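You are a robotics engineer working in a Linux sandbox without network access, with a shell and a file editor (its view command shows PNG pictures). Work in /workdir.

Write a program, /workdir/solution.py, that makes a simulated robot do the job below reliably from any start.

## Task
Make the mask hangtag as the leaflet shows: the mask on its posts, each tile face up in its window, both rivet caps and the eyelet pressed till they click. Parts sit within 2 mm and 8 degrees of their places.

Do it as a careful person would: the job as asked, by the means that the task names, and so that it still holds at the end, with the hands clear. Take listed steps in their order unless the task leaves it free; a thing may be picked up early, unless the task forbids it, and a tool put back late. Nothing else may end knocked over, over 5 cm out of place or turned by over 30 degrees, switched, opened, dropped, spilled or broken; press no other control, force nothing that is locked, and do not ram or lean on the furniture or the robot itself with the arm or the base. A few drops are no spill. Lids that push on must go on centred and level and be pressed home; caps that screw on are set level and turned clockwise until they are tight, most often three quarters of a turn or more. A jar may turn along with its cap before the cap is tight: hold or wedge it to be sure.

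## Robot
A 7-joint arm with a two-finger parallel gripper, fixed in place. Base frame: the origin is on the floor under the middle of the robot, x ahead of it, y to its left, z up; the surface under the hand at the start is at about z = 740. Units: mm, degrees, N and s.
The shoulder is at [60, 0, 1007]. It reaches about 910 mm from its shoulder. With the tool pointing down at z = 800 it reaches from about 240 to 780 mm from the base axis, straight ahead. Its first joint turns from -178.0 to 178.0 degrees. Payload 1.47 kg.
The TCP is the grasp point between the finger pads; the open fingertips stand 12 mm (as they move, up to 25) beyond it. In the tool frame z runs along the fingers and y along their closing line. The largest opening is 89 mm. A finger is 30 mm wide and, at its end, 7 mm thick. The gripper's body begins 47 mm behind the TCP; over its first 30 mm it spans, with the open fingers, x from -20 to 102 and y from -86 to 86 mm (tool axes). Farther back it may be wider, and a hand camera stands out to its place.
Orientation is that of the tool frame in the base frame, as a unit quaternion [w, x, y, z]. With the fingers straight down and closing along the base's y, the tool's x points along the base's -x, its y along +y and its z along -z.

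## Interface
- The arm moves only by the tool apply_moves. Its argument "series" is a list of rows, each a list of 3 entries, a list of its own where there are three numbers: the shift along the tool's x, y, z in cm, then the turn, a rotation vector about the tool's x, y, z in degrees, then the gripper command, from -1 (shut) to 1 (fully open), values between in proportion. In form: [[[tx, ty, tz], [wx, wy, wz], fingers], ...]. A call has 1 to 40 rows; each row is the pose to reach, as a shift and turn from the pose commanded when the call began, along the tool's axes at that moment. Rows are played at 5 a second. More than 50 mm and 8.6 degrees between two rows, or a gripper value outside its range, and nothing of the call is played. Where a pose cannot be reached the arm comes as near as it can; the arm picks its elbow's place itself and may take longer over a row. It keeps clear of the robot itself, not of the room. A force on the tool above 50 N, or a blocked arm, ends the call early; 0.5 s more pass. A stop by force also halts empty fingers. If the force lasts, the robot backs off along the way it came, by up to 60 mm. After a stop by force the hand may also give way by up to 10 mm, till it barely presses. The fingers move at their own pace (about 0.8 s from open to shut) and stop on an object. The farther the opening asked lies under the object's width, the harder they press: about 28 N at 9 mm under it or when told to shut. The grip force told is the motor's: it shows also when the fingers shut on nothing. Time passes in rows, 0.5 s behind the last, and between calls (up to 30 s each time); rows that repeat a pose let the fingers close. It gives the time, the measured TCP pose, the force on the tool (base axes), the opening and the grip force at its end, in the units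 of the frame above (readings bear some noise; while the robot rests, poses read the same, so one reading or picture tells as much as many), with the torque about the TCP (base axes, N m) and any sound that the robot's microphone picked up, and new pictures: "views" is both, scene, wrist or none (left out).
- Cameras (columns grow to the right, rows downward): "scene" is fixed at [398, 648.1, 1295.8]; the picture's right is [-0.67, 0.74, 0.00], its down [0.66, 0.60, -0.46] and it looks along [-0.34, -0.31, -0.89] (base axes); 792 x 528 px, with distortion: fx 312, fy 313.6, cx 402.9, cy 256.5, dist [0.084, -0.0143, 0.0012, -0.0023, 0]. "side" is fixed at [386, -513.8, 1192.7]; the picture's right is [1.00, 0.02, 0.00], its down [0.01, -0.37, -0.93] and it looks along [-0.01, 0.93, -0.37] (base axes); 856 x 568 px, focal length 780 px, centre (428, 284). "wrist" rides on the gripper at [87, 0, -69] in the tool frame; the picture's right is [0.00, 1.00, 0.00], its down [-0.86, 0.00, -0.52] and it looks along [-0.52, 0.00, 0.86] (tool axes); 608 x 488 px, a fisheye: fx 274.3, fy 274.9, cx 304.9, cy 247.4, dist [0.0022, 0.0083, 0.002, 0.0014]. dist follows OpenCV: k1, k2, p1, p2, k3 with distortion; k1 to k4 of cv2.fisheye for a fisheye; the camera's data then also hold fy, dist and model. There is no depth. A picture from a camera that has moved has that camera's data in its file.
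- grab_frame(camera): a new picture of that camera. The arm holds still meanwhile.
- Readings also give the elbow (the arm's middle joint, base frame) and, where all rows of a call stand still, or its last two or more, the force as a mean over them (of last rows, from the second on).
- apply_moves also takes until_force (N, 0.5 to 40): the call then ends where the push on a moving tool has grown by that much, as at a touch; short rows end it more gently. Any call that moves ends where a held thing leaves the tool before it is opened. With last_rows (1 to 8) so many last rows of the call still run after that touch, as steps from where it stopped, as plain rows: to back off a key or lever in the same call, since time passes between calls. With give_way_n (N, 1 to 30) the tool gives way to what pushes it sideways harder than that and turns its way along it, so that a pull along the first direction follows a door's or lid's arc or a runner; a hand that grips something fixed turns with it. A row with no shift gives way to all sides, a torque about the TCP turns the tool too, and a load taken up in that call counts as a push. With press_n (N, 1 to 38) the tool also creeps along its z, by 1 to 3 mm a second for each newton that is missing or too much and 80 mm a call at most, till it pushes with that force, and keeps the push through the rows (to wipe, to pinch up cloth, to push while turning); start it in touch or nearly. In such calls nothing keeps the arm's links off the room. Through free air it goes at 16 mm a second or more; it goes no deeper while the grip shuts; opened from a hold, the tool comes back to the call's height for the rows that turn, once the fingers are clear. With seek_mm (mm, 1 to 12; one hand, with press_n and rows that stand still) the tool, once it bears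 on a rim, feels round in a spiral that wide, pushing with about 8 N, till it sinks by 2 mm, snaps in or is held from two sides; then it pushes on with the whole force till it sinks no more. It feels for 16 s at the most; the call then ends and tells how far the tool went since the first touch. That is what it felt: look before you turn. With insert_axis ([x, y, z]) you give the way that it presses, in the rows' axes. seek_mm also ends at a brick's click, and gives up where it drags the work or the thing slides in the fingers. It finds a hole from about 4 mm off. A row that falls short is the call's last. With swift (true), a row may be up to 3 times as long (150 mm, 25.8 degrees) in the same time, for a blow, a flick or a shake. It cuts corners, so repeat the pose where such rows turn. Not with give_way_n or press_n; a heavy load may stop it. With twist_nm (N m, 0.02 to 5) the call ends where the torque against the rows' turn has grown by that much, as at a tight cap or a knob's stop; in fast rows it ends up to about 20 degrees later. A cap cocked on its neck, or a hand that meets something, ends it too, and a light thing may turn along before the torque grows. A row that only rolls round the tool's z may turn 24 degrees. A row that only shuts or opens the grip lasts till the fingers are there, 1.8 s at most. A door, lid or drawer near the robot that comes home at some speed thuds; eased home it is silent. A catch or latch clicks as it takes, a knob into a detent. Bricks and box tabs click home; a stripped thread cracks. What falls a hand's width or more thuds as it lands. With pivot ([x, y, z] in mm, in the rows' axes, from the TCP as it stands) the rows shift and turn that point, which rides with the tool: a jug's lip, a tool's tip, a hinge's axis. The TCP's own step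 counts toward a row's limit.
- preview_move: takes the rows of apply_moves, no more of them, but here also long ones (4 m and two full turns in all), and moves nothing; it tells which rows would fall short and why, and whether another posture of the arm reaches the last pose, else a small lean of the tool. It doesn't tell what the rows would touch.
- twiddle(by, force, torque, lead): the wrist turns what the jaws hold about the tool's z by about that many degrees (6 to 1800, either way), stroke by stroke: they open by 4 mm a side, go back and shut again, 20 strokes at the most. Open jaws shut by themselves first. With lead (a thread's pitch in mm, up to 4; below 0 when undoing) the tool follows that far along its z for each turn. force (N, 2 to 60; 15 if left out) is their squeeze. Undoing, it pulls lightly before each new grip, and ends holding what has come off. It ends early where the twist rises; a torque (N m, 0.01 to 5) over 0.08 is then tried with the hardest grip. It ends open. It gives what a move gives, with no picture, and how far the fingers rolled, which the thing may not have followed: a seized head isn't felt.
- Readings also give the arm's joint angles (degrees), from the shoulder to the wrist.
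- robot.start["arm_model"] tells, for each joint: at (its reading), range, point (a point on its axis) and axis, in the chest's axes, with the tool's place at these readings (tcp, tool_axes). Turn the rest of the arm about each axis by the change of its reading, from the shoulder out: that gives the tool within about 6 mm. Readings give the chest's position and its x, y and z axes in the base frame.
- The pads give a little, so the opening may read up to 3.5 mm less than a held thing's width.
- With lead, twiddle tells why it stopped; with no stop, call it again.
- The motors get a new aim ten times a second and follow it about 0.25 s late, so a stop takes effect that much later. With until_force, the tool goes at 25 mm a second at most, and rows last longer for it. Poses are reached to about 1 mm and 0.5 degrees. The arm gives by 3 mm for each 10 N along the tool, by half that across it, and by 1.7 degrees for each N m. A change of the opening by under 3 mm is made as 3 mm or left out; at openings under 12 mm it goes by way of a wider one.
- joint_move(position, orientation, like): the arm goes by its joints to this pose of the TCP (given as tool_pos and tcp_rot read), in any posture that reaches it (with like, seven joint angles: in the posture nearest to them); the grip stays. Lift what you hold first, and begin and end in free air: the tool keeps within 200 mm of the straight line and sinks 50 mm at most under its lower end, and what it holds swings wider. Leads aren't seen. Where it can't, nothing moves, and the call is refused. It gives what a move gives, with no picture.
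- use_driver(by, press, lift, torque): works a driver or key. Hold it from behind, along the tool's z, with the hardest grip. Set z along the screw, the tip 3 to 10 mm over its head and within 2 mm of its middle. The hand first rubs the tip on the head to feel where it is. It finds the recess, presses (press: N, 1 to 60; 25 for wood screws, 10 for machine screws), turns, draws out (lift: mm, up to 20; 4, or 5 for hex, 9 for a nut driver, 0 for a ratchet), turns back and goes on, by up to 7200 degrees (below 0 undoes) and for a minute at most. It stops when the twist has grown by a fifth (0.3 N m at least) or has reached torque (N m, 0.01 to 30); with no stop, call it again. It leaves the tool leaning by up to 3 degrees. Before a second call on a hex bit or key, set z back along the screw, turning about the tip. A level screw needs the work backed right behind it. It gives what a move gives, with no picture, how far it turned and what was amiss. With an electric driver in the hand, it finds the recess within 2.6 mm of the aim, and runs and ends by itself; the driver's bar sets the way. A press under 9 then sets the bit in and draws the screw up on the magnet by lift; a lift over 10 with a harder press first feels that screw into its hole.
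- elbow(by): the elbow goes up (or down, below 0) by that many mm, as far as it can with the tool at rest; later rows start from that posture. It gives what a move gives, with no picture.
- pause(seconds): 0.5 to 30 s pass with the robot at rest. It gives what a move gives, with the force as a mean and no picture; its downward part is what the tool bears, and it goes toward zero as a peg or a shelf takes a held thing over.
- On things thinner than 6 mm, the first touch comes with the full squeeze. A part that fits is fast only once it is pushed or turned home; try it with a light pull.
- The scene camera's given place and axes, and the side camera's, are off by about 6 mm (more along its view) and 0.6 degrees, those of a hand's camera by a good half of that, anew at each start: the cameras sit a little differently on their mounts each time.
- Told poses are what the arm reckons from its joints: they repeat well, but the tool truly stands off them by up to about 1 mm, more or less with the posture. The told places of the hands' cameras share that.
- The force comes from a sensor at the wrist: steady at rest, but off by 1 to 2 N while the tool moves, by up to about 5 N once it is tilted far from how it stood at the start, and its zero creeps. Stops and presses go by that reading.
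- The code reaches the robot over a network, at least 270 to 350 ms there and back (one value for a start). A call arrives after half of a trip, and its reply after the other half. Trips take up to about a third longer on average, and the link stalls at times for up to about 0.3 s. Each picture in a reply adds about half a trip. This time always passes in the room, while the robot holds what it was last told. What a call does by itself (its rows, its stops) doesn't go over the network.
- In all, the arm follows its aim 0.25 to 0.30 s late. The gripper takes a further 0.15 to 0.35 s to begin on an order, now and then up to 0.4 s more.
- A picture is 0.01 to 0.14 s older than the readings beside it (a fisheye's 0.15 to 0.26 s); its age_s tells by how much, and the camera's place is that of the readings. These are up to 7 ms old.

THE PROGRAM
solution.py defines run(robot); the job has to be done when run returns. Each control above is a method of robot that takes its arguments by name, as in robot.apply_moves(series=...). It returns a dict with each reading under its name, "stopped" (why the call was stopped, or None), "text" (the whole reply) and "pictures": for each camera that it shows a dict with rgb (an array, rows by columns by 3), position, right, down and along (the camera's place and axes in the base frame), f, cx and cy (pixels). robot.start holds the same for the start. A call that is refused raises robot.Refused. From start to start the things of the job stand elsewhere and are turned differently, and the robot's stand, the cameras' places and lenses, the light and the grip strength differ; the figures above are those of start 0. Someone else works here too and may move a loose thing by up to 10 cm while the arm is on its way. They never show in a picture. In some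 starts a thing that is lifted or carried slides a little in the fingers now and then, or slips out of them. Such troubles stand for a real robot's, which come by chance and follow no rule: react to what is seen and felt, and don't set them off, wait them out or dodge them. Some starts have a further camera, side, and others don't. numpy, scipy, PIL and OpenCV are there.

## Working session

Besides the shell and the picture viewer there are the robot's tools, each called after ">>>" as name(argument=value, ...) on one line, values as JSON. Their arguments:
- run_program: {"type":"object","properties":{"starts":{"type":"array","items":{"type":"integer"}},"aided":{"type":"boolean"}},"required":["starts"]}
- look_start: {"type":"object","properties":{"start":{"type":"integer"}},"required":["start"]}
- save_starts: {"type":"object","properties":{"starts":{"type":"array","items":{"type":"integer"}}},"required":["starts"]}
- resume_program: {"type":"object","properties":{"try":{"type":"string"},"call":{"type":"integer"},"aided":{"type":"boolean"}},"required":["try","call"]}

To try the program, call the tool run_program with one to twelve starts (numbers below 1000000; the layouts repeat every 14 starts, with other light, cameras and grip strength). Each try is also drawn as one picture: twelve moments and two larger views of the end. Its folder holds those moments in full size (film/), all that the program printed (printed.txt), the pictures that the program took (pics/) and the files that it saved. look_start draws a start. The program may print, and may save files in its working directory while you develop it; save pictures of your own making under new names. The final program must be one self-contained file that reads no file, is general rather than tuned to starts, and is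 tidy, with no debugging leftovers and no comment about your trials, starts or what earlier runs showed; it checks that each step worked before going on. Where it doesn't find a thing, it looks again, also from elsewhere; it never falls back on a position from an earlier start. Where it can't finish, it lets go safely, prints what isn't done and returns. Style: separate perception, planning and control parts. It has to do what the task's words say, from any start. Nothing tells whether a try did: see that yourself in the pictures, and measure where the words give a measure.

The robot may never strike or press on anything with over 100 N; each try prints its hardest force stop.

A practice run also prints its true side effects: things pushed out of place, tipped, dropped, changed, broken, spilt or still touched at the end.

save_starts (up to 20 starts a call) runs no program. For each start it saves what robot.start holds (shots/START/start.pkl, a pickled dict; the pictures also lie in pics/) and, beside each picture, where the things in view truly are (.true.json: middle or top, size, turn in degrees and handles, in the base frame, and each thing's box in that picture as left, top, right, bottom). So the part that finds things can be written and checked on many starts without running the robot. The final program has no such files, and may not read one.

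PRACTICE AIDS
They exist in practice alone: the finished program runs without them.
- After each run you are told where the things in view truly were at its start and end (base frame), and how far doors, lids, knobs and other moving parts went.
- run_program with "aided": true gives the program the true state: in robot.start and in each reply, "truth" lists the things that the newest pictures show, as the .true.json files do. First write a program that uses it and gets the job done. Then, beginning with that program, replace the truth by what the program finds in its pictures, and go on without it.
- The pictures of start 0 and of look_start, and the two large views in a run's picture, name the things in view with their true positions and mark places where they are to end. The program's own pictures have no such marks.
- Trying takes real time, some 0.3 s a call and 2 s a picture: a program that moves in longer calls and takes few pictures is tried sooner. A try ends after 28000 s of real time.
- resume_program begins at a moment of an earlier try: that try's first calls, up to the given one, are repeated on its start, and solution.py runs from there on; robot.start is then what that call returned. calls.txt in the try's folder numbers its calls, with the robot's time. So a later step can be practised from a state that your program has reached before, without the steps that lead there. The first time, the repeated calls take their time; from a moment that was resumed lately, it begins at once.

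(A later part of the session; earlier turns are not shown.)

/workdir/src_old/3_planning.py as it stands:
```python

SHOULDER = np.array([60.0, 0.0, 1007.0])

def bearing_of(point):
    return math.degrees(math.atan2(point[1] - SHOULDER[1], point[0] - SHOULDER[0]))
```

```bash
cd /workdir && wc -l src/*.py && cat build.sh && cat src/1_geometry.py
```

```text
  332 src/1_geometry.py
  635 src/2_perception.py
  236 src/3_planning.py
  150 src/4_control.py
  295 src/5_job.py
 1648 total
#!/bin/bash
cd /workdir
if [ "$1" = final ]; then cat src/*.py | grep -v '#DBG' > solution.py; else cat src/*.py dev/spy.py $2 > solution.py; fi
python3 -m py_compile solution.py && wc -l solution.py
"""Assemble the mask hangtag in the order that its leaflet shows.

The file has five parts: geometry (the kit and the hand), perception (the wrist
camera), planning (grips and free places), control (the arm) and the job.
Units are mm, degrees and N.
"""
import copy
import itertools
import math
from dataclasses import dataclass, replace

import cv2
import numpy as np
from scipy.ndimage import gaussian_filter1d
from scipy.spatial.transform import Rotation

# =============================================================================
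# Geometry
# =============================================================================

UP = np.array([0.0, 0.0, 1.0])


def wrap(angle, period=360.0):
    return (angle + period / 2) % period - period / 2


def unit(vectors):
    return vectors / (np.linalg.norm(vectors, axis=-1, keepdims=True) + 1e-12)


def direction(yaw):
    return np.array([math.cos(math.radians(yaw)), math.sin(math.radians(yaw)), 0.0])


def turn(vector):
    return Rotation.from_rotvec(vector, degrees=True).as_matrix()


def turn_vector(matrix):
    return Rotation.from_matrix(matrix).as_rotvec(degrees=True)


def lift(points, z=0.0):
    """Flat points as points in space."""
    return np.c_[points, np.full(len(points), z)]


@dataclass(frozen=True, eq=False)
class Pose:
    """A frame: its origin, and its axes as columns."""
    pos: np.ndarray
    axes: np.ndarray

    @staticmethod
    def flat(pos, yaw=0.0):
        return Pose(np.array(pos, float), turn(UP * yaw))

    def __matmul__(self, other):
        return Pose(self.place(other.pos), self.axes @ other.axes)

    def inverse(self):
        return Pose(-self.pos @ self.axes, self.axes.T)

    def place(self, points):
        return np.asarray(points, float) @ self.axes.T + self.pos

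    def local(self, points):
        return (np.asarray(points, float) - self.pos) @ self.axes

    def nudged(self, change):
        """Shifted by change[:3] and turned about its origin by change[3:], in outer axes."""
        return Pose(self.pos + change[:3], turn(change[3:]) @ self.axes)

    def change_to(self, other):
        return np.r_[other.pos - self.pos, turn_vector(other.axes @ self.axes.T)]

    def shifted(self, shift):
        return Pose(self.pos + shift, self.axes)

    @property
    def yaw(self):
        return math.degrees(math.atan2(self.axes[1, 0] - self.axes[0, 1],
                                       self.axes[0, 0] + self.axes[1, 1]))

    @property
    def tilt(self):
        return math.degrees(math.acos(np.clip(self.axes[2, 2], -1, 1)))


def ellipse(width, height, sides=32):
    angle = np.arange(sides) * 2 * math.pi / sides
    return np.c_[width / 2 * np.cos(angle), height / 2 * np.sin(angle)]


def rectangle(width, height):
    return np.array([[-1, -1], [1, -1], [1, 1], [-1, 1]]) * [width / 2, height / 2]


def arch(width, height):
    angle = np.linspace(0, math.pi, 15)
    bow = np.c_[np.cos(angle), np.sin(angle) - 1] * width / 2 + [0, height / 2]
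    return np.vstack([rectangle(width, height)[:2], bow])


def blunt_triangle(side, cut):
    corners = np.array([direction(angle)[:2] for angle in (210, 330, 90)]) * side / math.sqrt(3)
    return np.array([corners[k] + (corners[(k + step) % 3] - corners[k]) * cut / side
                     for k in range(3) for step in (-1, 1)])


def bow(start, middle, end):
    """A parabola through three points."""
    return np.polynomial.polynomial.polyval(
        np.linspace(0, 1, 14), np.polynomial.polynomial.polyfit([0, 0.5, 1], [start, middle, end], 2)).T


def closed(outline):
    return np.vstack([outline, outline[:1]])


def inside(outline, point, margin=0.0):
    return cv2.pointPolygonTest(outline.astype(np.float32), (float(point[0]), float(point[1])), True) > -margin


def apart(one, other):
    """The distance between two points, seen from above."""
    return math.hypot(one[0] - other[0], one[1] - other[1])


EDGE, DARK_LINE, LIGHT_LINE = range(3)


class Marks:
    """Points along drawn lines and edges. An edge has its dark side on the left."""

    def __init__(self, curves, z, spacing):
        points, tangents, kinds = [], [], []
        for kind, curve in curves:
            for start, end in zip(curve[:-1], curve[1:]):
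                count = max(1, int(np.linalg.norm(end - start) / spacing) - 1)
                for share in (np.arange(count) + 1) / (count + 1):
                    points.append(start + (end - start) * share)
                    tangents.append(unit(end - start))
                    kinds.append(kind)
        self.points, self.tangents, self.kinds = lift(points, z), lift(tangents), np.array(kinds)


@dataclass(frozen=True, eq=False)
class Part:
    """A kind of part. Its frame lies in the middle of its underside."""
    name: str
    outline: np.ndarray
    height: float
    period: float           # the turn after which it looks the same; 0 if it is round
    tint: tuple             # its colour against the table's, see tints()
    grips: tuple            # the hand's headings, in the part's frame, at which the pads hold it squarely
    tip: float              # how far the fingertips stay above its underside when it is to be fitted
    lines: tuple = ()       # what is drawn on its face
    rings: tuple = ()       # (radius, z) along the profile of a turned part

    @property
    def radius(self):
        return float(np.linalg.norm(self.outline, axis=1).max())

    @property
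    def hull(self):
        """Points that span its shape."""
        if self.rings:
            return np.vstack([lift(ellipse(2 * radius, 2 * radius, 48), z) for radius, z in self.rings])
        return np.vstack([lift(self.outline), lift(self.outline, self.height)])

    @property
    def middle(self):
        return UP * self.height / 2

    @property
    def turns(self):
        """The turns that leave it the same."""
        return np.arange(0.0, 360.0, self.period or 15.0)

    def span(self, grip):
        """The point midway between the pads in a grip, and the width there."""
        across = direction(grip + 90)
        extent = self.outline @ across[:2]
        return across * (extent.max() + extent.min()) / 2, float(np.ptp(extent))


def tile(name, outline, period, tint, grips):
    return Part(name, outline, 11.0, period, tint, grips, 5.5,
                tuple((DARK_LINE, closed(outline * scale)) for scale in (0.76, 0.42)))


ROUND = tile("round tile", ellipse(20.8, 20.8), 0, (0.61, 0.08), (0,))
SQUARE = tile("square tile", rectangle(19, 19), 90, (0.18, 0.67), (0,))
OVAL = tile("oval tile", ellipse(26.7, 16.8), 180, (-0.05, -0.10), (0, 90))
OBLONG = tile("oblong tile", rectangle(26.1, 13.95), 180, (-0.45, -0.37), (90, 0))
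ARCH = tile("arched tile", arch(24, 17.9), 360, (-0.25, 0.40), (90, 270, 0, 180))
TRIANGLE = tile("triangular tile", blunt_triangle(29.2, 4.1), 120, (0.37, 0.49), (0, 60))
TILES = (ROUND, SQUARE, OVAL, OBLONG, ARCH, TRIANGLE)
TILE_TAPER = 1.0        # how much narrower a tile is at its underside

MASK_HALF_LINES = (
    ((0, 36.7), (6.6, 33.5), (12.4, 26.8), (15.9, 18.3), (17.8, 9.3), (18, 1.1), (18, -7.6),
     (16.4, -16.3), (13.8, -23.6), (8.6, -31.4), (0, -37)),
    ((18.4, 0.6), (21.4, 1.1), (24.1, -2.9), (24.2, -9.5), (21.4, -15.4), (16.8, -16.9)),
    ((0, -1.3), (5.9, 5.7), (13.5, 5.9), (17.5, 0.3)),
    ((13.4, 6), (11.5, 16.6), (7.8, 28.4)),
    ((0, 8.9), (6.1, 14.8), (12.1, 14.8)),
    ((5.9, 15), (6.3, 27.2)),
    ((0.2, 24.8), (6.3, 27.2)),
    ((0.4, 17), (6.3, 22.2)),
    ((12.1, 16.9), (16.2, 18.9)),
    ((12.9, 10.9), (17.6, 11.7)),
    ((13.9, 2.3), (9.1, -2.2), (1.5, -3.3), (2.2, -15.1), (4.4, -19.1), (0, -21.2)),
    ((13.5, 0), (12.9, -16.3), (6.2, -31.7)),
    ((0, -25.15), (6.5, -26), (0, -29.5)),
)
MASK_HALF_OUTLINE = np.array([
    (0, -39), (9.5, -32.5), (15, -24), (17.5, -18), (22.5, -16), (25.5, -10), (25.5, -3), (22.5, 2.3),
    (19, 2.5), (19, 9.5), (17, 19), (13.3, 27.5), (7.2, 34.7), (0, 38.7)])
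MASK = Part("mask", np.vstack([MASK_HALF_OUTLINE, MASK_HALF_OUTLINE[-2:0:-1] * [-1, 1]]), 4.0, 360,
            (-0.03, -0.13), (90, 270), -1.0,
            tuple((LIGHT_LINE, np.array(line) * [side, 1]) for line in MASK_HALF_LINES for side in (1, -1)))
CAP = Part("rivet cap", ellipse(12.2, 12.2), 10.0, 0, (0.15, 0.62), (0,), 2.0,
           rings=((6.1, 0.4), (6.1, 5.9), (4.55, 8.3), (2.5, 9.6)))
EYELET = Part("eyelet", ellipse(20, 20), 9.4, 0, (0.38, 0.30), (0,), 5.4,
              ((EDGE, closed(ellipse(7.0, 7.0, 20))),), ((9.8, 5.8), (9.8, 9.0), (4.6, 0.0)))
KINDS = (MASK,) + TILES + (EYELET, CAP)

# The tag's frame lies in the middle of its face, with y toward the eyelet's hole.
TAG_OVER_TABLE, JIG_OVER_TABLE, REST_OVER_TABLE = 14.8, 9.0, 14.0
TAG_OUTLINE = np.array([(-1, -1), (1, -1), (1, 1), (1, 1), (-1, 1), (-1, 1)]) * [54.85, 104.85] + np.array(
    [(0, 0), (0, 0), (0, -14.5), (-14.5, 0), (14.5, 0), (0, -14.5)])
JIG_OUTLINE = rectangle(146, 246)
FENCE_OUTLINE = rectangle(132, 232)
REST_OUTLINE = rectangle(95, 115)
WORK_PLACE = rectangle(1000, 500)
WINDOWS = {part: np.array([35.0, 56.0 - 28 * row]) for row, part in enumerate(TILES)}
POSTS = (np.array([-20.05, -13.03]), np.array([-20.05, -74.55]))
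POST_HEIGHT, WINDOW_DEPTH, SHANK_LENGTH = 10.5, 3.5, 4.7
MASK_PLACE = np.array([-20.05, -41.75])
EYELET_HOLE = np.array([0.0, 89.0])
TAG_STROKES = (
    np.array([(29.9, 88.3), (30.1, 99.3)]), np.array([(30.6, 88.5), (47, 94.6)]),
    np.array([(30.5, 87.9), (48.6, 77.8)]), np.array([(30.7, 88.3), (19.4, 75.8)]),
    np.array([(30.5, 88.85), (15.5, 83.7)]),
    bow((-30, 44.4), (-44.7, 18.2), (-50, -10.3))[3:], bow((-29.8, 44.2), (-36.2, 21.3), (-40, -2.4))[3:],
    bow((-28, 43.8), (-26.1, 24), (-24.9, 3.1))[3:], bow((-50, -39.2), (-50.2, -71), (-39.55, -98.5)))
TAG_DIAMONDS = [ellipse(8.1, 8.1, 4) + (x, top - 11 * row)
                for x, top, rows in ((-47.05, 87.95, 5), (-37.05, 82.95, 4), (-27, 88, 3), (-17, 83, 3))
                for row in range(rows)]
TAG_CUTOUTS = [part.outline * (1 + 0.7 / np.ptp(part.outline, axis=0)) + WINDOWS[part] for part in TILES] + [
    ellipse(10.4, 10.4, 16) + EYELET_HOLE]
TAG_MARKS = Marks([(EDGE, closed(shape)) for shape in TAG_CUTOUTS + TAG_DIAMONDS]
                  + [(DARK_LINE, stroke) for stroke in TAG_STROKES], 0.0, 1.8)
FACE_MARKS = {part: Marks(part.lines, part.height, 1.2) for part in KINDS if part.lines}
BACK_MARKS = {part: Marks([(EDGE, closed(ellipse(bore, bore, 28))[::-1])], 0.0, 1.2)
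              for part, bore in ((CAP, 5.2), (EYELET, 6.8))}


@dataclass(frozen=True, eq=False)
class Step:
    """A part, its seat in the tag's frame, and how far above that seat it meets the rim or post."""
    name: str
    part: Part
    seat: Pose
    entry: float

    @property
    def clicks(self):
        return self.part in (CAP, EYELET)


STEPS = (
    [Step("mask", MASK, Pose.flat((*MASK_PLACE, 0)), POST_HEIGHT)]
    + [Step(f"{which} rivet cap", CAP, Pose.flat((*post, MASK.height)), POST_HEIGHT - MASK.height)
       for which, post in zip(("upper", "lower"), POSTS)]
    + [Step(part.name, part, Pose.flat((*WINDOWS[part], -WINDOW_DEPTH)), WINDOW_DEPTH)
       for part in (ROUND, OVAL, SQUARE, TRIANGLE, ARCH, OBLONG)]
    + [Step("eyelet", EYELET, Pose.flat((*EYELET_HOLE, -SHANK_LENGTH)), SHANK_LENGTH)])

FINGER_WIDTH, FINGER_THICKNESS = 30.0, 7.0
FULL_OPENING = 88.8


def tip_reach(opening):
    """How far the fingertips stand beyond the TCP."""
    return float(np.interp(opening, (0, 12, 20, 30, 40, 50, 60, 70, FULL_OPENING),
                           (24.2, 25.1, 25.2, 24.8, 24.1, 22.8, 21.0, 18.8, 12.1)))


def hand_axes(heading, pitch=0.0):
    """Fingers down, the camera looking along heading; pitch swings the fingertips that way."""
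    return turn(UP * heading) @ np.diag([-1.0, 1.0, -1.0]) @ turn([0.0, -pitch, 0.0])


SHOULDER = np.array([60.0, 0.0, 1007.0])
WRIST_BEHIND_TCP, WRIST_OFFSET, ARM_STRETCH = 246.7, 76.0, 637.0


def bearing_of(point):
    return math.degrees(math.atan2(point[1] - SHOULDER[1], point[0] - SHOULDER[0]))


@dataclass(frozen=True, eq=False)
class Stance:
    """A pose of the hand. Its heading counts whole turns, as the wrist cannot turn for ever."""
    pos: np.ndarray
    heading: float
    pitch: float = 0.0

    @staticmethod
    def at(pos, heading, pitch=0.0):
        """The stance with this heading that lies within the wrist's range."""
        middle = bearing_of(pos) - 180
        return Stance(np.array(pos, float), middle + wrap(heading - middle), pitch)

    @property
    def pose(self):
        return Pose(self.pos, hand_axes(self.heading, self.pitch))

    @property
    def roll(self):
        """The angle of the arm's last joint, with the elbow up."""
        return bearing_of(self.pos) - 180 - self.heading

    def raised(self, height):
        return replace(self, pos=self.pos + UP * height)

    def not_under(self, z):
        return self.raised(max(0.0, z - self.pos[2]))
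```

```bash
cd /workdir && cat src/3_planning.py
```

```text
# =============================================================================
# Planning
# =============================================================================

CRUISE = 66.0           # the TCP's height over the table at which a held part clears everything
RELEASE = 6.0           # how much wider than a part the fingers open to let go of it
LEAFLET_FOOT, LEAFLET_LEAN = 125.0, 0.5     # the leaflet stands behind the jig and leans back


@dataclass(frozen=True, eq=False)
class Grasp:
    """How a part is held: the hand's heading in the part's frame, its pitch and its fingertips' height."""
    part: Part
    grip: float
    pitch: float
    tip: float
    spare: float = RELEASE      # how much wider than the part the fingers stand before they close

    @property
    def width(self):
        return self.part.span(self.grip)[1]

    @property
    def opening(self):
        return self.width + self.spare

    def tips(self, pose):
        """The middle of the fingertips. A pitched hand takes the part near their lower corner."""
        return (pose.place(self.part.span(self.grip)[0]) + direction(pose.yaw + self.grip) * 7 * np.sign(self.pitch)
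                + UP * (self.tip + FINGER_WIDTH / 2 * abs(math.sin(math.radians(self.pitch)))))

    def stance(self, pose):
        heading = pose.yaw + self.grip
        return Stance.at(self.tips(pose) - hand_axes(heading, self.pitch)[:, 2] * tip_reach(self.width),
                         heading, self.pitch)


@dataclass(frozen=True, eq=False)
class Carry:
    """A planned grasp and the pose to which it brings the part: its seat, or a better place on the table."""
    cost: float
    grasp: Grasp
    goal: Pose
    to_seat: bool


@dataclass(frozen=True, eq=False)
class Hold:
    """A part between the fingers: its pose in the hand, the pitch that keeps it level, and where it came from."""
    part: Part
    pose: Pose
    pitch: float
    origin: Pose

    def stance(self, goal):
        """The stance that brings the part to a level pose."""
        heading = goal.yaw - (Stance(goal.pos, 0.0, self.pitch).pose @ self.pose).yaw
        return Stance.at(goal.pos - hand_axes(heading, self.pitch) @ self.pose.pos, heading, self.pitch)


def cheapest(options):
    return min(options, key=lambda option: option[0], default=(math.inf, None))


def strain(bench, stance, opening):
    """How awkward a stance is; infinite if the arm cannot take it or the hand's body has no room."""
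    pose = stance.pose
    along = pose.axes[:, 2]
    flange = stance.pos - along * WRIST_BEHIND_TCP - SHOULDER
    stretch = np.linalg.norm(flange - WRIST_OFFSET * unit(flange - along * (flange @ along)))
    knuckle = 60 + 0.3 * opening
    body = pose.place([(x, side * y, -47) for x, y in ((102, 30), (20, knuckle), (-20, knuckle)) for side in (-1, 1)])
    foot = max(LEAFLET_FOOT, bench.tag.local(stance.pos + along * 25)[1] + 30)
    overlap = (bench.tag.local(body)[:, 1] - foot - LEAFLET_LEAN * (body[:, 2] - bench.table)).max()
    lean = abs(stance.pitch)
    if (abs(stance.roll) > 150 - lean or not 170 + 9 * lean < stretch < ARM_STRETCH or overlap > 10
            or body[:, 2].min() < bench.table + 40):
        return math.inf
    return (max(0.0, abs(stance.roll) - 80) / 35) ** 2 + lean / 5 + max(0.0, overlap + 15) / 5


def finger_gap(grasp, pose, obstacles):
    """The least room that the fingers have beside them."""
    obstacles = obstacles[obstacles[:, 2] > pose.pos[2] + grasp.tip - 0.5]
    x, y, _ = np.abs(Pose.flat(grasp.tips(pose), pose.yaw + grasp.grip).local(obstacles)).T
    inner, outer = grasp.width / 2, grasp.opening / 2 + FINGER_THICKNESS
    gaps = np.hypot(np.maximum(x - FINGER_WIDTH / 2 - abs(grasp.pitch) / 5, 0),
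                    np.maximum(np.maximum(inner - y, y - outer), 0))
    return float(gaps.min(initial=50.0))


def hold_cost(bench, grasp, pose, obstacles):
    cost = strain(bench, grasp.stance(pose), grasp.opening)
    if cost == math.inf:
        return cost
    gap = finger_gap(grasp, pose, obstacles)
    return cost + max(0.0, 5 - gap) ** 2 / 4 if gap > 1 else math.inf


def near_to(obstacles, pose):
    return obstacles[np.linalg.norm(obstacles[:, :2] - pose.pos[:2], axis=1) < 70]


def best_pick(bench, grasp, pose, obstacles):
    """The best of the grasps that are alike by the part's symmetry, with its cost."""
    tip = max(grasp.tip, bench.floor(pose.pos) + 0.8 - pose.pos[2])
    options = [(extra, replace(grasp, grip=grasp.grip + turned, spare=spare, tip=tip))
               for turned in grasp.part.turns for spare, extra in ((14, 0), (9, 1), (5.5, 3))]
    return cheapest((extra + hold_cost(bench, option, pose, obstacles), option) for extra, option in options)


def seatings(bench, step):
    """The grasps in which a step's part can be fitted, each with its cost and the hand's heading at the seat."""
    part, seat = step.part, bench.seat(step)
    obstacles = near_to(bench.obstacles(jig=False, but=bench.nearest(part, seat)), seat)
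    for rank, grip in enumerate(part.grips):
        for pitch in (0, -6, 6, -10, 10) if part.rings else (0,):
            grasp = Grasp(part, grip, pitch, part.tip)
            cost, heading = cheapest((hold_cost(bench, replace(grasp, grip=grip + turned), seat, obstacles),
                                      seat.yaw + grip + turned) for turned in part.turns)
            if cost < math.inf:
                yield cost + (4 if part is OVAL else 0.3) * rank, grasp, heading


def plan_fitting(bench, step, pose, ways, obstacles):
    """The best carry straight from a pose to the step's seat, with its cost."""
    options = []
    for seat_cost, way, heading in ways:
        cost, grasp = best_pick(bench, way, pose, obstacles)
        if cost < math.inf:
            goal = Pose.flat(bench.seat(step).pos, heading - grasp.grip)
            options.append((cost + seat_cost, Carry(cost + seat_cost, grasp, goal, True)))
    return cheapest(options)


def free_spots(bench, part, near, but=None):
    """Bare places on the table with room for the fingers all round, the nearest first."""
    obstacles = bench.obstacles(but)[::3, :2]
    spots = [bench.tag.place((x, y, -TAG_OVER_TABLE)) for x in range(-360, 361, 20) for y in range(-150, 41, 20)]
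    for spot in sorted(spots, key=lambda spot: apart(spot, near)):
        if (360 < apart(spot, SHOULDER) < 660 and np.linalg.norm(obstacles - spot[:2], axis=1).min() > part.radius + 30
                and bench.is_bare(spot, part.radius + 20)):
            yield spot


def plan_shift(bench, step, sighting, ways, obstacles):
    """The best carry to a place and turn on the table from which the part is easier to fit, with its cost."""
    part, options = step.part, []
    picks = [best_pick(bench, Grasp(part, grip, pitch, tip), sighting.pose, obstacles) for grip in part.grips
             for pitch in (0, -8, 8, -14, 14, -20, -26, -32)
             for tip in ((min(part.tip, 4.0), max(part.tip, part.height - 3.5)) if not pitch else (min(part.tip, 1.5),))]
    picks = sorted((pick for pick in picks if pick[0] < math.inf), key=lambda pick: pick[0])[:4]
    for spot in itertools.islice(free_spots(bench, part, sighting.pose.pos, sighting), 0, 9, 4):
        for yaw in range(0, 360, 20):
            goal = Pose.flat(spot, yaw)
            cost, grasp = cheapest((cost + strain(bench, grasp.stance(goal), grasp.opening), grasp)
                                   for cost, grasp in picks)
            if cost < math.inf:
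                cost += min(20.0, plan_fitting(bench, step, goal, ways, obstacles[:0])[0]) + 6
                options.append((cost, Carry(cost, grasp, goal, False)))
        if options:
            break
    return cheapest(options)


def plan_carry(bench, step, sighting):
    """The next carry for a step's part, or None if it cannot be taken where it lies."""
    ways = list(seatings(bench, step))
    obstacles = near_to(bench.obstacles(sighting), sighting.pose)
    direct = plan_fitting(bench, step, sighting.pose, ways, obstacles)
    if direct[0] < 8 or not ways:
        return direct[1]
    return cheapest([direct, plan_shift(bench, step, sighting, ways, obstacles)])[1]


def plan_set_down(bench, hold):
    """Where to put a held part aside: where it came from, unless that was on the jig."""
    if inside(JIG_OUTLINE, bench.tag.local(hold.origin.pos), hold.part.radius):
        for spot in free_spots(bench, hold.part, hold.origin.pos):
            goals = [Pose.flat(spot, yaw) for yaw in range(0, 360, 20)]
            cost, goal = cheapest((strain(bench, hold.stance(goal), 2 * hold.part.radius), goal) for goal in goals)
            if cost < math.inf:
                return goal
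    return hold.origin


def pressing_stance(bench, step):
    """The stance in which the shut fingertips rest on a seated part."""
    top = bench.seat(step).pos + UP * step.part.height
    stances = [Stance.at(top - hand_axes(heading, pitch) @ (np.sign(pitch) * 11, 0, tip_reach(0)), heading, pitch)
               for heading in range(0, 360, 15) for pitch in (0, -6, 6, -10, 10)]
    return min(stances, key=lambda stance: strain(bench, stance, 0.0))


def in_the_open(bench, stance, z):
    """The nearest stance at the height z in which the hand can turn clear of the leaflet and of the arm's reach."""
    pos = np.r_[stance.pos[:2], z] - bench.tag.axes[:, 1] * max(0.0, bench.tag.local(stance.pos)[1] - 45)
    return replace(stance, pos=pos - direction(bearing_of(pos)) * max(0.0, apart(pos, SHOULDER) - 680))


def route(bench, start, goal):
    """The stances of a way that goes up, turns in the open, and comes down."""
    z = max(bench.table + CRUISE, min(start.pos[2], goal.pos[2]))
    over = [stance.not_under(z) for stance in (start, goal)]
    if apart(start.pos, goal.pos) < 25 and abs(start.heading - goal.heading) < 20:
        return [over[0], over[1], goal]
    return [over[0]] + [in_the_open(bench, stance, stance.pos[2]) for stance in over] + [over[1], goal]


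def lookout(bench, spot, heading, height=120.0):
    """A stance from which the camera sees a spot well."""
    stance = Stance.at(spot + direction(heading) * 47, heading)
    stance = in_the_open(bench, stance, bench.table + height)
    return replace(stance, heading=stance.heading + stance.roll - np.clip(stance.roll, -135, 135))


def inspection_stances(bench, step):
    """Stances that look at a seat from several sides."""
    return [lookout(bench, bench.seat(step).pos, bench.tag.yaw + side, 90.0) for side in (-90, -150, -30)]


def survey_stances(bench):
    """Stances that look over the table round the jig."""
    spots = [(-90, 40), (-270, 40), (-270, -130), (-90, -130), (90, -130), (270, -130), (270, 40), (90, 40)]
    return [lookout(bench, bench.tag.place((x, y, 0)), bench.tag.yaw - 90) for x, y in spots]


def search_stances(bench, near):
    """Stances for finding a lost part: round its last place, then over the whole table from other sides."""
    around = [lookout(bench, near, bearing_of(near) + side) for side in (-180, -70, -290)]
    spots = sorted((bench.tag.place((x, y, 0)) for x in range(-380, 381, 190) for y in (120, -30, -180)),
                   key=lambda spot: apart(spot, near))
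    return (around + sorted(survey_stances(bench), key=lambda stance: apart(stance.pos, near))
            + [lookout(bench, spot, bearing_of(spot) + side) for side in (-60, -300) for spot in spots])
```

```bash
cd /workdir && cat src/4_control.py
```

```text
# =============================================================================
# Control
# =============================================================================

ARM_GIVE = 0.52         # mm by which the hand stays behind the robot's aim for each N that it presses


class Mishap(Exception):
    """Something went otherwise than planned, and can be tried again."""


class Arm:
    """Moves the hand through stances.

    Rows count from the pose that the robot aims at, which it does not tell. That aim is reckoned from
    the rows, and drawn toward the measured pose whenever the hand comes to rest in free air.
    """

    def __init__(self, robot):
        self.robot, self.reply = robot, robot.start
        self.mount_error = Pose.flat((0, 0, 0))
        self.opening = FULL_OPENING
        self.load = 0.0         # the width of the part that the fingers hold
        self.clicks = 0
        self._take_stock(bearing_of(self.pose.pos) - 180 - self.reply["joint angles"][6])

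    @property
    def pose(self):
        w, *xyz = self.reply["tcp_rot"]
        return Pose(np.array(self.reply["tool_pos"], float), Rotation.from_quat([*xyz, w]).as_matrix())

    @property
    def width(self):
        return float(self.reply["width"])

    @property
    def twisted(self):
        return abs(self.reply["joint angles"][2]) > 20

    def view(self):
        if "wrist" not in self.reply["pictures"]:
            self._play([self.stance], views="wrist")
        return View(self.reply["pictures"]["wrist"], self.pose, self.width, self.mount_error)

    def _take_stock(self, near_heading):
        """Go on from the measured pose."""
        self.aim, self.rests = self.pose, 0
        heading = math.degrees(math.atan2(-self.aim.axes[0, 1], self.aim.axes[1, 1]))
        pitch = math.degrees(math.asin(self.aim.axes[:, 2] @ direction(heading)))
        self.stance = Stance(self.aim.pos, near_heading + wrap(heading - near_heading), pitch)

    @staticmethod
    def _between(start, goal, step):
        """Evenly spaced stances after start, up to goal."""
        count = max(1, math.ceil(max(np.linalg.norm(goal.pos - start.pos) / step,
                                     math.hypot(goal.heading - start.heading, goal.pitch - start.pitch) / 7.5)))
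        return [Stance(start.pos + (goal.pos - start.pos) * share,
                       start.heading + (goal.heading - start.heading) * share,
                       start.pitch + (goal.pitch - start.pitch) * share) for share in np.arange(1, count + 1) / count]

    def _call(self, poses, views="none", **options):
        """Send one series of rows; tell whether it was stopped early."""
        rows = [[(self.aim.local(pose.pos) / 10).tolist(), turn_vector(self.aim.axes.T @ pose.axes).tolist(),
                 2 * self.opening / FULL_OPENING - 1] for pose in poses]
        self.reply = self.robot.apply_moves(series=rows, views=views, **options)
        self.clicks += sum(line.count("snap") + line.count("click") for line in self.reply["text"].split("\n")
                           if line.startswith("heard"))
        return bool(self.reply["stopped"])

    def _check_load(self):
        if self.load and self.width < self.load - 4:
            self.load = 0.0
            raise Mishap("it slipped out of the fingers")

    def _play(self, stances, **options):
        """Go through closely spaced stances in one call; tell whether a touch that was asked for ended it."""
        start, goal = self.stance, stances[-1]
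        stopped = self._call([stance.pose for stance in stances], **options)
        touched = stopped and "until_force" in options and "as much as was asked" in self.reply["stopped"]
        amiss = (stopped and not touched) or "out of reach" in self.reply["text"]
        self.stance, self.aim = goal, goal.pose
        if amiss:
            self._take_stock((start.heading + goal.heading) / 2)
        elif touched:
            way = unit(goal.pos - start.pos)
            self.stance = replace(goal, pos=start.pos + way * (way @ (self.pose.pos - start.pos)))
            self.aim = self.stance.pose
        elif np.linalg.norm(self.reply["wrist_force"]) < 2.5 or goal.pos[2] > start.pos[2] + 5:
            self.rests += 1
            self.aim = self.aim.nudged(self.aim.change_to(self.pose) / min(self.rests, 8))
        self._check_load()
        if amiss:
            raise Mishap(self.reply["stopped"] or "a pose was out of reach")
        return touched

    def move(self, *stances, step=42.0, look=False):
        """Go through these stances in straight lines, halting briefly at each."""
        rows = [self.stance]
        for stance in stances:
            if np.abs(rows[-1].pose.change_to(stance.pose)).max() > 0.05:
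                upright = apart(stance.pos, rows[-1].pos) < 5
                rows += self._between(rows[-1], stance, min(step, 20.0) if upright else step) + [stance]
        rows = rows[1:] + rows[-1:]
        while len(rows) > 40 or np.ptp([row.heading for row in rows] + [self.stance.heading]) > 160:
            self._play(rows[:20])
            rows = rows[20:]
        self._play(rows, views="wrist" if look else "none")

    def touch(self, stance, force):
        """Go straight toward a stance until something pushes back; tell whether it did."""
        step = max(2.0, np.linalg.norm(stance.pos - self.stance.pos) / 38)
        return self._play(self._between(self.stance, stance, step) + [stance], until_force=force)

    def press(self, force, seek=None):
        """Push straight down and ease off again. With seek, first feel round for a hole within that many mm."""
        options = {"seek_mm": seek} if seek else {}
        stopped = self._call([self.aim] * (2 if seek else 8), press_n=force,
                             insert_axis=(-self.aim.axes[2]).tolist(), **options)
        self._take_stock(self.stance.heading)
        self._check_load()
        if not stopped:
            self.aim = self.aim.shifted(-UP * ARM_GIVE * max(0.0, self.reply["wrist_force"][2] - 1.5))
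            self._play([self.stance] * 2)
            self.rests = 0

    def set_fingers(self, opening):
        self.load, self.opening = 0.0, opening
        self._play([self.stance] * 5)

    def grip(self, width):
        """Shut the fingers on a part of this width."""
        self.set_fingers(0.0)
        if abs(self.width - width) > 2.5:
            raise Mishap(f"the fingers closed to {self.width:.0f} mm, not to {width:.0f} mm")
        self.load = width

    def untwist(self):
        """Bring the elbow back on top, with the hand where it is."""
        x, y, z, w = Rotation.from_matrix(self.stance.pose.axes).as_quat()
        like = [bearing_of(self.stance.pos), 15, 0, 120, 0, 45, self.stance.roll]
        try:
            self.reply = self.robot.joint_move(position=self.stance.pos.tolist(), orientation=[w, x, y, z], like=like)
        except self.robot.Refused:
            return
        self.aim = self.stance.pose
        if self.reply["stopped"]:
            self._take_stock(self.stance.heading)
            raise Mishap(self.reply["stopped"])
```

```bash
cd /workdir && cat src/5_job.py
```

```text
# =============================================================================
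# The job
# =============================================================================

TABLE_HEIGHT = 740.0        # roughly; a touch on the tag tells it exactly
ATTEMPTS = 12               # carries for one step, those that only move the part aside included


class Stuck(Exception):
    """The work cannot go on."""


def sight_tag(arm):
    """Rough poses of the tag, seen from afar: first from where the hand is, then looking round."""
    for bearing in (None, 45, 0, -45, 90):
        if bearing is not None:
            arm.move(Stance.at(SHOULDER + direction(bearing) * 400, bearing - 90), look=True)
        pose = spot_tag(arm.view(), TABLE_HEIGHT + TAG_OVER_TABLE)
        if pose is not None:
            yield pose


def circle_tag(arm, rough):
    """Up to three close pictures of the tag from different sides, each with the pose that it shows."""
    looks = []
    for roll in np.array([130, 65, 0, -65, -130]) * (1 if arm.stance.roll > 0 else -1):
        heading = bearing_of(rough.pos) - 180 - roll
        arm.move(Stance.at(rough.pos + direction(heading) * 30 + UP * 90, heading), look=True)
        view = arm.view()
        pose = measure_tag(view, rough, rough=True)
        if pose is not None:
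            looks.append((view, pose))
        if len(looks) == 3:
            break
    return looks


def set_up(arm):
    """Find the tag, calibrate the wrist camera on it and feel its height."""
    for rough in sight_tag(arm):
        looks = circle_tag(arm, rough)
        if len(looks) < 3:
            continue
        views, seen = zip(*looks)
        mount, tag = calibrate(views, seen)
        arm.opening = 20.0
        over = Stance.at(tag.place((0, 30, tip_reach(arm.opening) + 20)), tag.yaw - 90)
        arm.move(over.raised(40), over)
        if not arm.touch(over.raised(-40), 2.5):
            raise Stuck("the fingertips did not meet the tag where it was seen")
        rise = UP * (arm.pose.pos[2] - tip_reach(arm.opening) - tag.pos[2])
        arm.mount_error = mount.shifted(views[0].told.axes.T @ rise)
        say('tag', tag.pos + rise, 'mount', arm.mount_error.pos)  #DBG
        arm.robot.log[0]['cal'] = (arm.mount_error.pos, arm.mount_error.axes, tag.pos + rise, tag.yaw)  #DBG
        return Bench(tag.shifted(rise), [View(old.picture, old.tool, old.opening, arm.mount_error) for old in views])
    raise Stuck("the tag was not found")


class Assembly:
    """Carries out the leaflet's steps."""

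    def __init__(self, arm, bench):
        self.arm, self.bench = arm, bench
        self.hold = None
        self.last_place = bench.tag.pos     # where the part in work was last seen or held

    def travel(self, goal, opening=None):
        """Go to a stance, with the fingers opening on the way if asked, and take a picture there."""
        arm, bench = self.arm, self.bench
        if opening is not None:
            if arm.stance.pos[2] < bench.table + CRUISE - 1:
                arm.move(arm.stance.not_under(bench.table + CRUISE))
            arm.opening = opening
            if arm.twisted:
                arm.move(in_the_open(bench, arm.stance, bench.table + 120))
                arm.untwist()
        arm.move(*route(bench, arm.stance, goal), step=22.0 if arm.load else 42.0, look=True)
        return arm.view()

    def survey(self):
        """Look over the table until the whole kit has been seen."""
        for stance in survey_stances(self.bench):
            self.bench.observe(self.travel(stance, FULL_OPENING))
            if all(len(self.bench.known(part)) >= self.bench.needed(part) for part in KINDS):
                break
        for seen in self.bench.loose: say(seen.part.name, seen.pose.pos, round(seen.pose.yaw), '%.2f' % seen.score)  #DBG

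    def find(self, part):
        for stance in search_stances(self.bench, self.last_place):
            if self.bench.known(part):
                break
            self.bench.observe(self.travel(stance, FULL_OPENING))
            say('search', stance.pos)  #DBG
        if not self.bench.known(part):
            raise Stuck(f"no {part.name} was found lying face up")
        return self.bench.nearest(part, self.bench.tag)

    def pick(self, step):
        """Take the step's part, and give the carry that is planned for it."""
        arm, bench, part = self.arm, self.bench, step.part
        sighting = self.find(part)
        self.last_place = sighting.pose.pos
        carry = plan_carry(bench, step, sighting)
        bench.forget(sighting)
        if carry is None:
            raise Mishap("there is no way to take it where it lies")
        grasp = carry.grasp
        say('plan', 'seat' if carry.to_seat else 'shift', 'cost %.1f grip %d pitch %d tip %.1f spare %.1f rolls %d %d' % (carry.cost, grasp.grip, grasp.pitch, grasp.tip, grasp.spare, grasp.stance(sighting.pose).roll, grasp.stance(carry.goal).roll), sighting.pose.pos, carry.goal.pos)  #DBG
        view = self.travel(grasp.stance(sighting.pose).raised(45), grasp.opening)
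        bench.observe(view)
        sighting = recognise(view, part, sighting.pose, 8, 10)
        if sighting is None:
            raise Mishap("it no longer lies where it was seen")
        bench.note(sighting)
        pose = sighting.pose
        if finger_gap(grasp, pose, near_to(bench.obstacles(sighting), pose)) < 0.5:
            raise Mishap("something lies in the fingers' way")
        bench.forget(sighting)
        stance = grasp.stance(pose)
        arm.move(stance.raised(45), stance.raised(part.height + 4 - grasp.tip))
        if arm.touch(stance, 4.0):
            say('touched at', arm.pose.pos - stance.pos)  #DBG
            if arm.pose.pos[2] > stance.pos[2] + 2:
                raise Mishap("the fingers came down on something")
            arm.move(arm.stance.raised(1.5))
        arm.grip(grasp.width)
        before, square = arm.pose.inverse() @ pose, stance.pose.inverse() @ pose
        centred = np.array([before.pos[0], square.pos[1], before.pos[2]])
        self.hold = Hold(part, Pose(centred, square.axes), grasp.pitch, pose)
        return carry

    def release(self, spare):
        self.hold = None
        self.arm.set_fingers(min(FULL_OPENING, self.arm.width + spare))
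        self.arm.move(self.arm.stance.raised(16))

    def lay_down(self, goal):
        """Set the held part down."""
        part, stance = self.hold.part, self.hold.stance(goal)
        self.travel(stance.raised(22))
        self.arm.touch(stance.raised(-4), 3.0)
        self.release(12.0)
        self.last_place = goal.pos
        self.bench.note(Sighting(part, goal, 0.0))

    def insert(self, step, goal):
        """Bring the held part down into its seat, feeling for it if it meets the rim."""
        arm, bench, part = self.arm, self.bench, step.part
        in_tag = bench.tag.inverse() @ goal
        view = self.travel(self.hold.stance(goal).raised(step.entry + 9))
        for spiral in (3, 5):
            bench.update_tag(view, [(arm.pose @ self.hold.pose).place(part.hull)])
            true_held(arm, self.hold)  #DBG
            pose = measure_held(view, part, arm.pose @ self.hold.pose)
            if pose is None:
                raise Mishap("it has shifted in the fingers")
            self.hold = replace(self.hold, pose=arm.pose.inverse() @ pose)
            seated = self.hold.stance(bench.tag @ in_tag)
            arm.move(seated.raised(step.entry + 2.5), step=4.0)
            arm.touch(seated.raised(-2), 3.0)
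            say('touch', arm.pose.pos - seated.pos)  #DBG
            if arm.pose.pos[2] - seated.pos[2] > 0.45 * step.entry:
                arm.press(6.0, seek=spiral)
                say('seek', arm.pose.pos - seated.pos)  #DBG
            if arm.pose.pos[2] - seated.pos[2] < 0.55 * step.entry:
                return
            arm.move(arm.stance.raised(8), seated.raised(step.entry + 9), look=True)
            view = arm.view()
        raise Mishap("it does not go into its seat")

    def press_home(self, step):
        """Push on a cap or the eyelet with the shut fingertips; tell whether it clicked."""
        arm, clicks = self.arm, self.arm.clicks
        stance = pressing_stance(self.bench, step)
        self.travel(stance.raised(14), 0.0)
        if arm.touch(stance.raised(-2), 3.0):
            say('top touch', arm.pose.pos - stance.pos)  #DBG
            for force in (28.0, 37.0):
                if arm.clicks == clicks:
                    arm.press(force)
                    say('top press', force, arm.pose.pos - stance.pos, arm.clicks - clicks)  #DBG
        arm.move(arm.stance.raised(14))
        return arm.clicks > clicks

    def inspect(self, step):
        """Look whether a step's part is in its seat, from further sides if it does not seem so."""
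        bench, seat = self.bench, self.bench.seat(step)
        stances = inspection_stances(bench, step)
        if apart(self.arm.stance.pos, seat.pos) < 25:
            stances.insert(0, self.arm.stance.not_under(bench.table + 85))
        for stance in stances:
            view = self.travel(stance, 60.0)
            bench.update_tag(view, [seat.place(step.part.hull)])
            if bench.is_seated(view, step):
                return True
            bench.observe(view)
        return False

    def fit(self, step):
        """Make one carry for a step."""
        carry = self.pick(step)
        if not carry.to_seat:
            self.lay_down(carry.goal)
            return
        clicks = self.arm.clicks
        self.insert(step, carry.goal)
        if step.clicks and self.arm.clicks == clicks:
            self.arm.press(15.0)
            say('grip press', self.arm.pose.pos, self.arm.clicks - clicks)  #DBG
        self.release(RELEASE)
        self.last_place = carry.goal.pos

    def free_hand(self):
        """Put down or let go of whatever is between the fingers."""
        if self.hold and self.arm.load:
            self.lay_down(plan_set_down(self.bench, self.hold))
        elif self.hold:
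            self.hold, self.last_place = None, self.arm.pose.pos
        elif self.arm.opening == 0 and self.arm.width > 3:
            self.release(8.0)

    def is_done(self, step, clicked):
        """Whether a step is done; a part that is found in its seat is pressed home if it still has to be."""
        if step.clicks and clicked:
            return True
        if apart(self.last_place, self.bench.seat(step).pos) > 25 or not self.inspect(step):
            return False
        return not step.clicks or self.press_home(step)

    def carry_out(self, step):
        say('=====', step.name); self.arm.robot.tag = step.name  #DBG
        clicks = self.arm.clicks
        for attempt in range(ATTEMPTS + 1):
            try:
                self.free_hand()
                if attempt and self.is_done(step, self.arm.clicks > clicks):
                    self.bench.finish(step)
                    return
                if attempt < ATTEMPTS:
                    self.fit(step)
            except Mishap as mishap:
                print(f"{step.name}: {mishap}")
        raise Stuck(f"the {step.name} could not be fitted")

    def review(self):
        """Look at the whole tag again, and reopen the steps whose parts have left their seats."""
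        say('===== review')  #DBG
        bench = self.bench
        view = self.travel(lookout(bench, bench.tag.pos, bench.tag.yaw - 90, 105.0), FULL_OPENING)
        bench.update_tag(view)
        for step in STEPS:
            if not step.clicks and not bench.is_seated(view, step) and not self.inspect(step):
                print(f"{step.name}: it has left its seat")
                bench.done.remove(step)
                self.last_place = bench.seat(step).pos

    def assemble(self):
        self.survey()
        for _ in range(3):
            for step in STEPS:
                if step not in self.bench.done:
                    self.carry_out(step)
            self.review()
            if len(self.bench.done) == len(STEPS):
                return

    def withdraw(self):
        """Put down what is held and lift the open hand clear of the work."""
        try:
            self.free_hand()
        except Mishap:
            self.arm.touch(self.arm.stance.raised(self.bench.table + 20 - self.arm.stance.pos[2]), 3.0)
            self.release(8.0)
        self.travel(in_the_open(self.bench, self.arm.stance, self.bench.table + 170), FULL_OPENING)


def run(robot):
    arm, work = Arm(robot), None
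    troubles = (Stuck, Mishap, robot.Refused)
    try:
        work = Assembly(arm, set_up(arm))
        work.assemble()
    except troubles as trouble:
        print(f"Stopped: {trouble}")
    try:
        if work:
            work.withdraw()
        else:
            arm.move(arm.stance.not_under(TABLE_HEIGHT + 170))
    except troubles as trouble:
        print(f"The hand could not be drawn clear: {trouble}")
    undone = [step.name for step in STEPS if not work or step not in work.bench.done]
    print("Not done: " + ", ".join(undone) if undone else "The hangtag is complete.")
```

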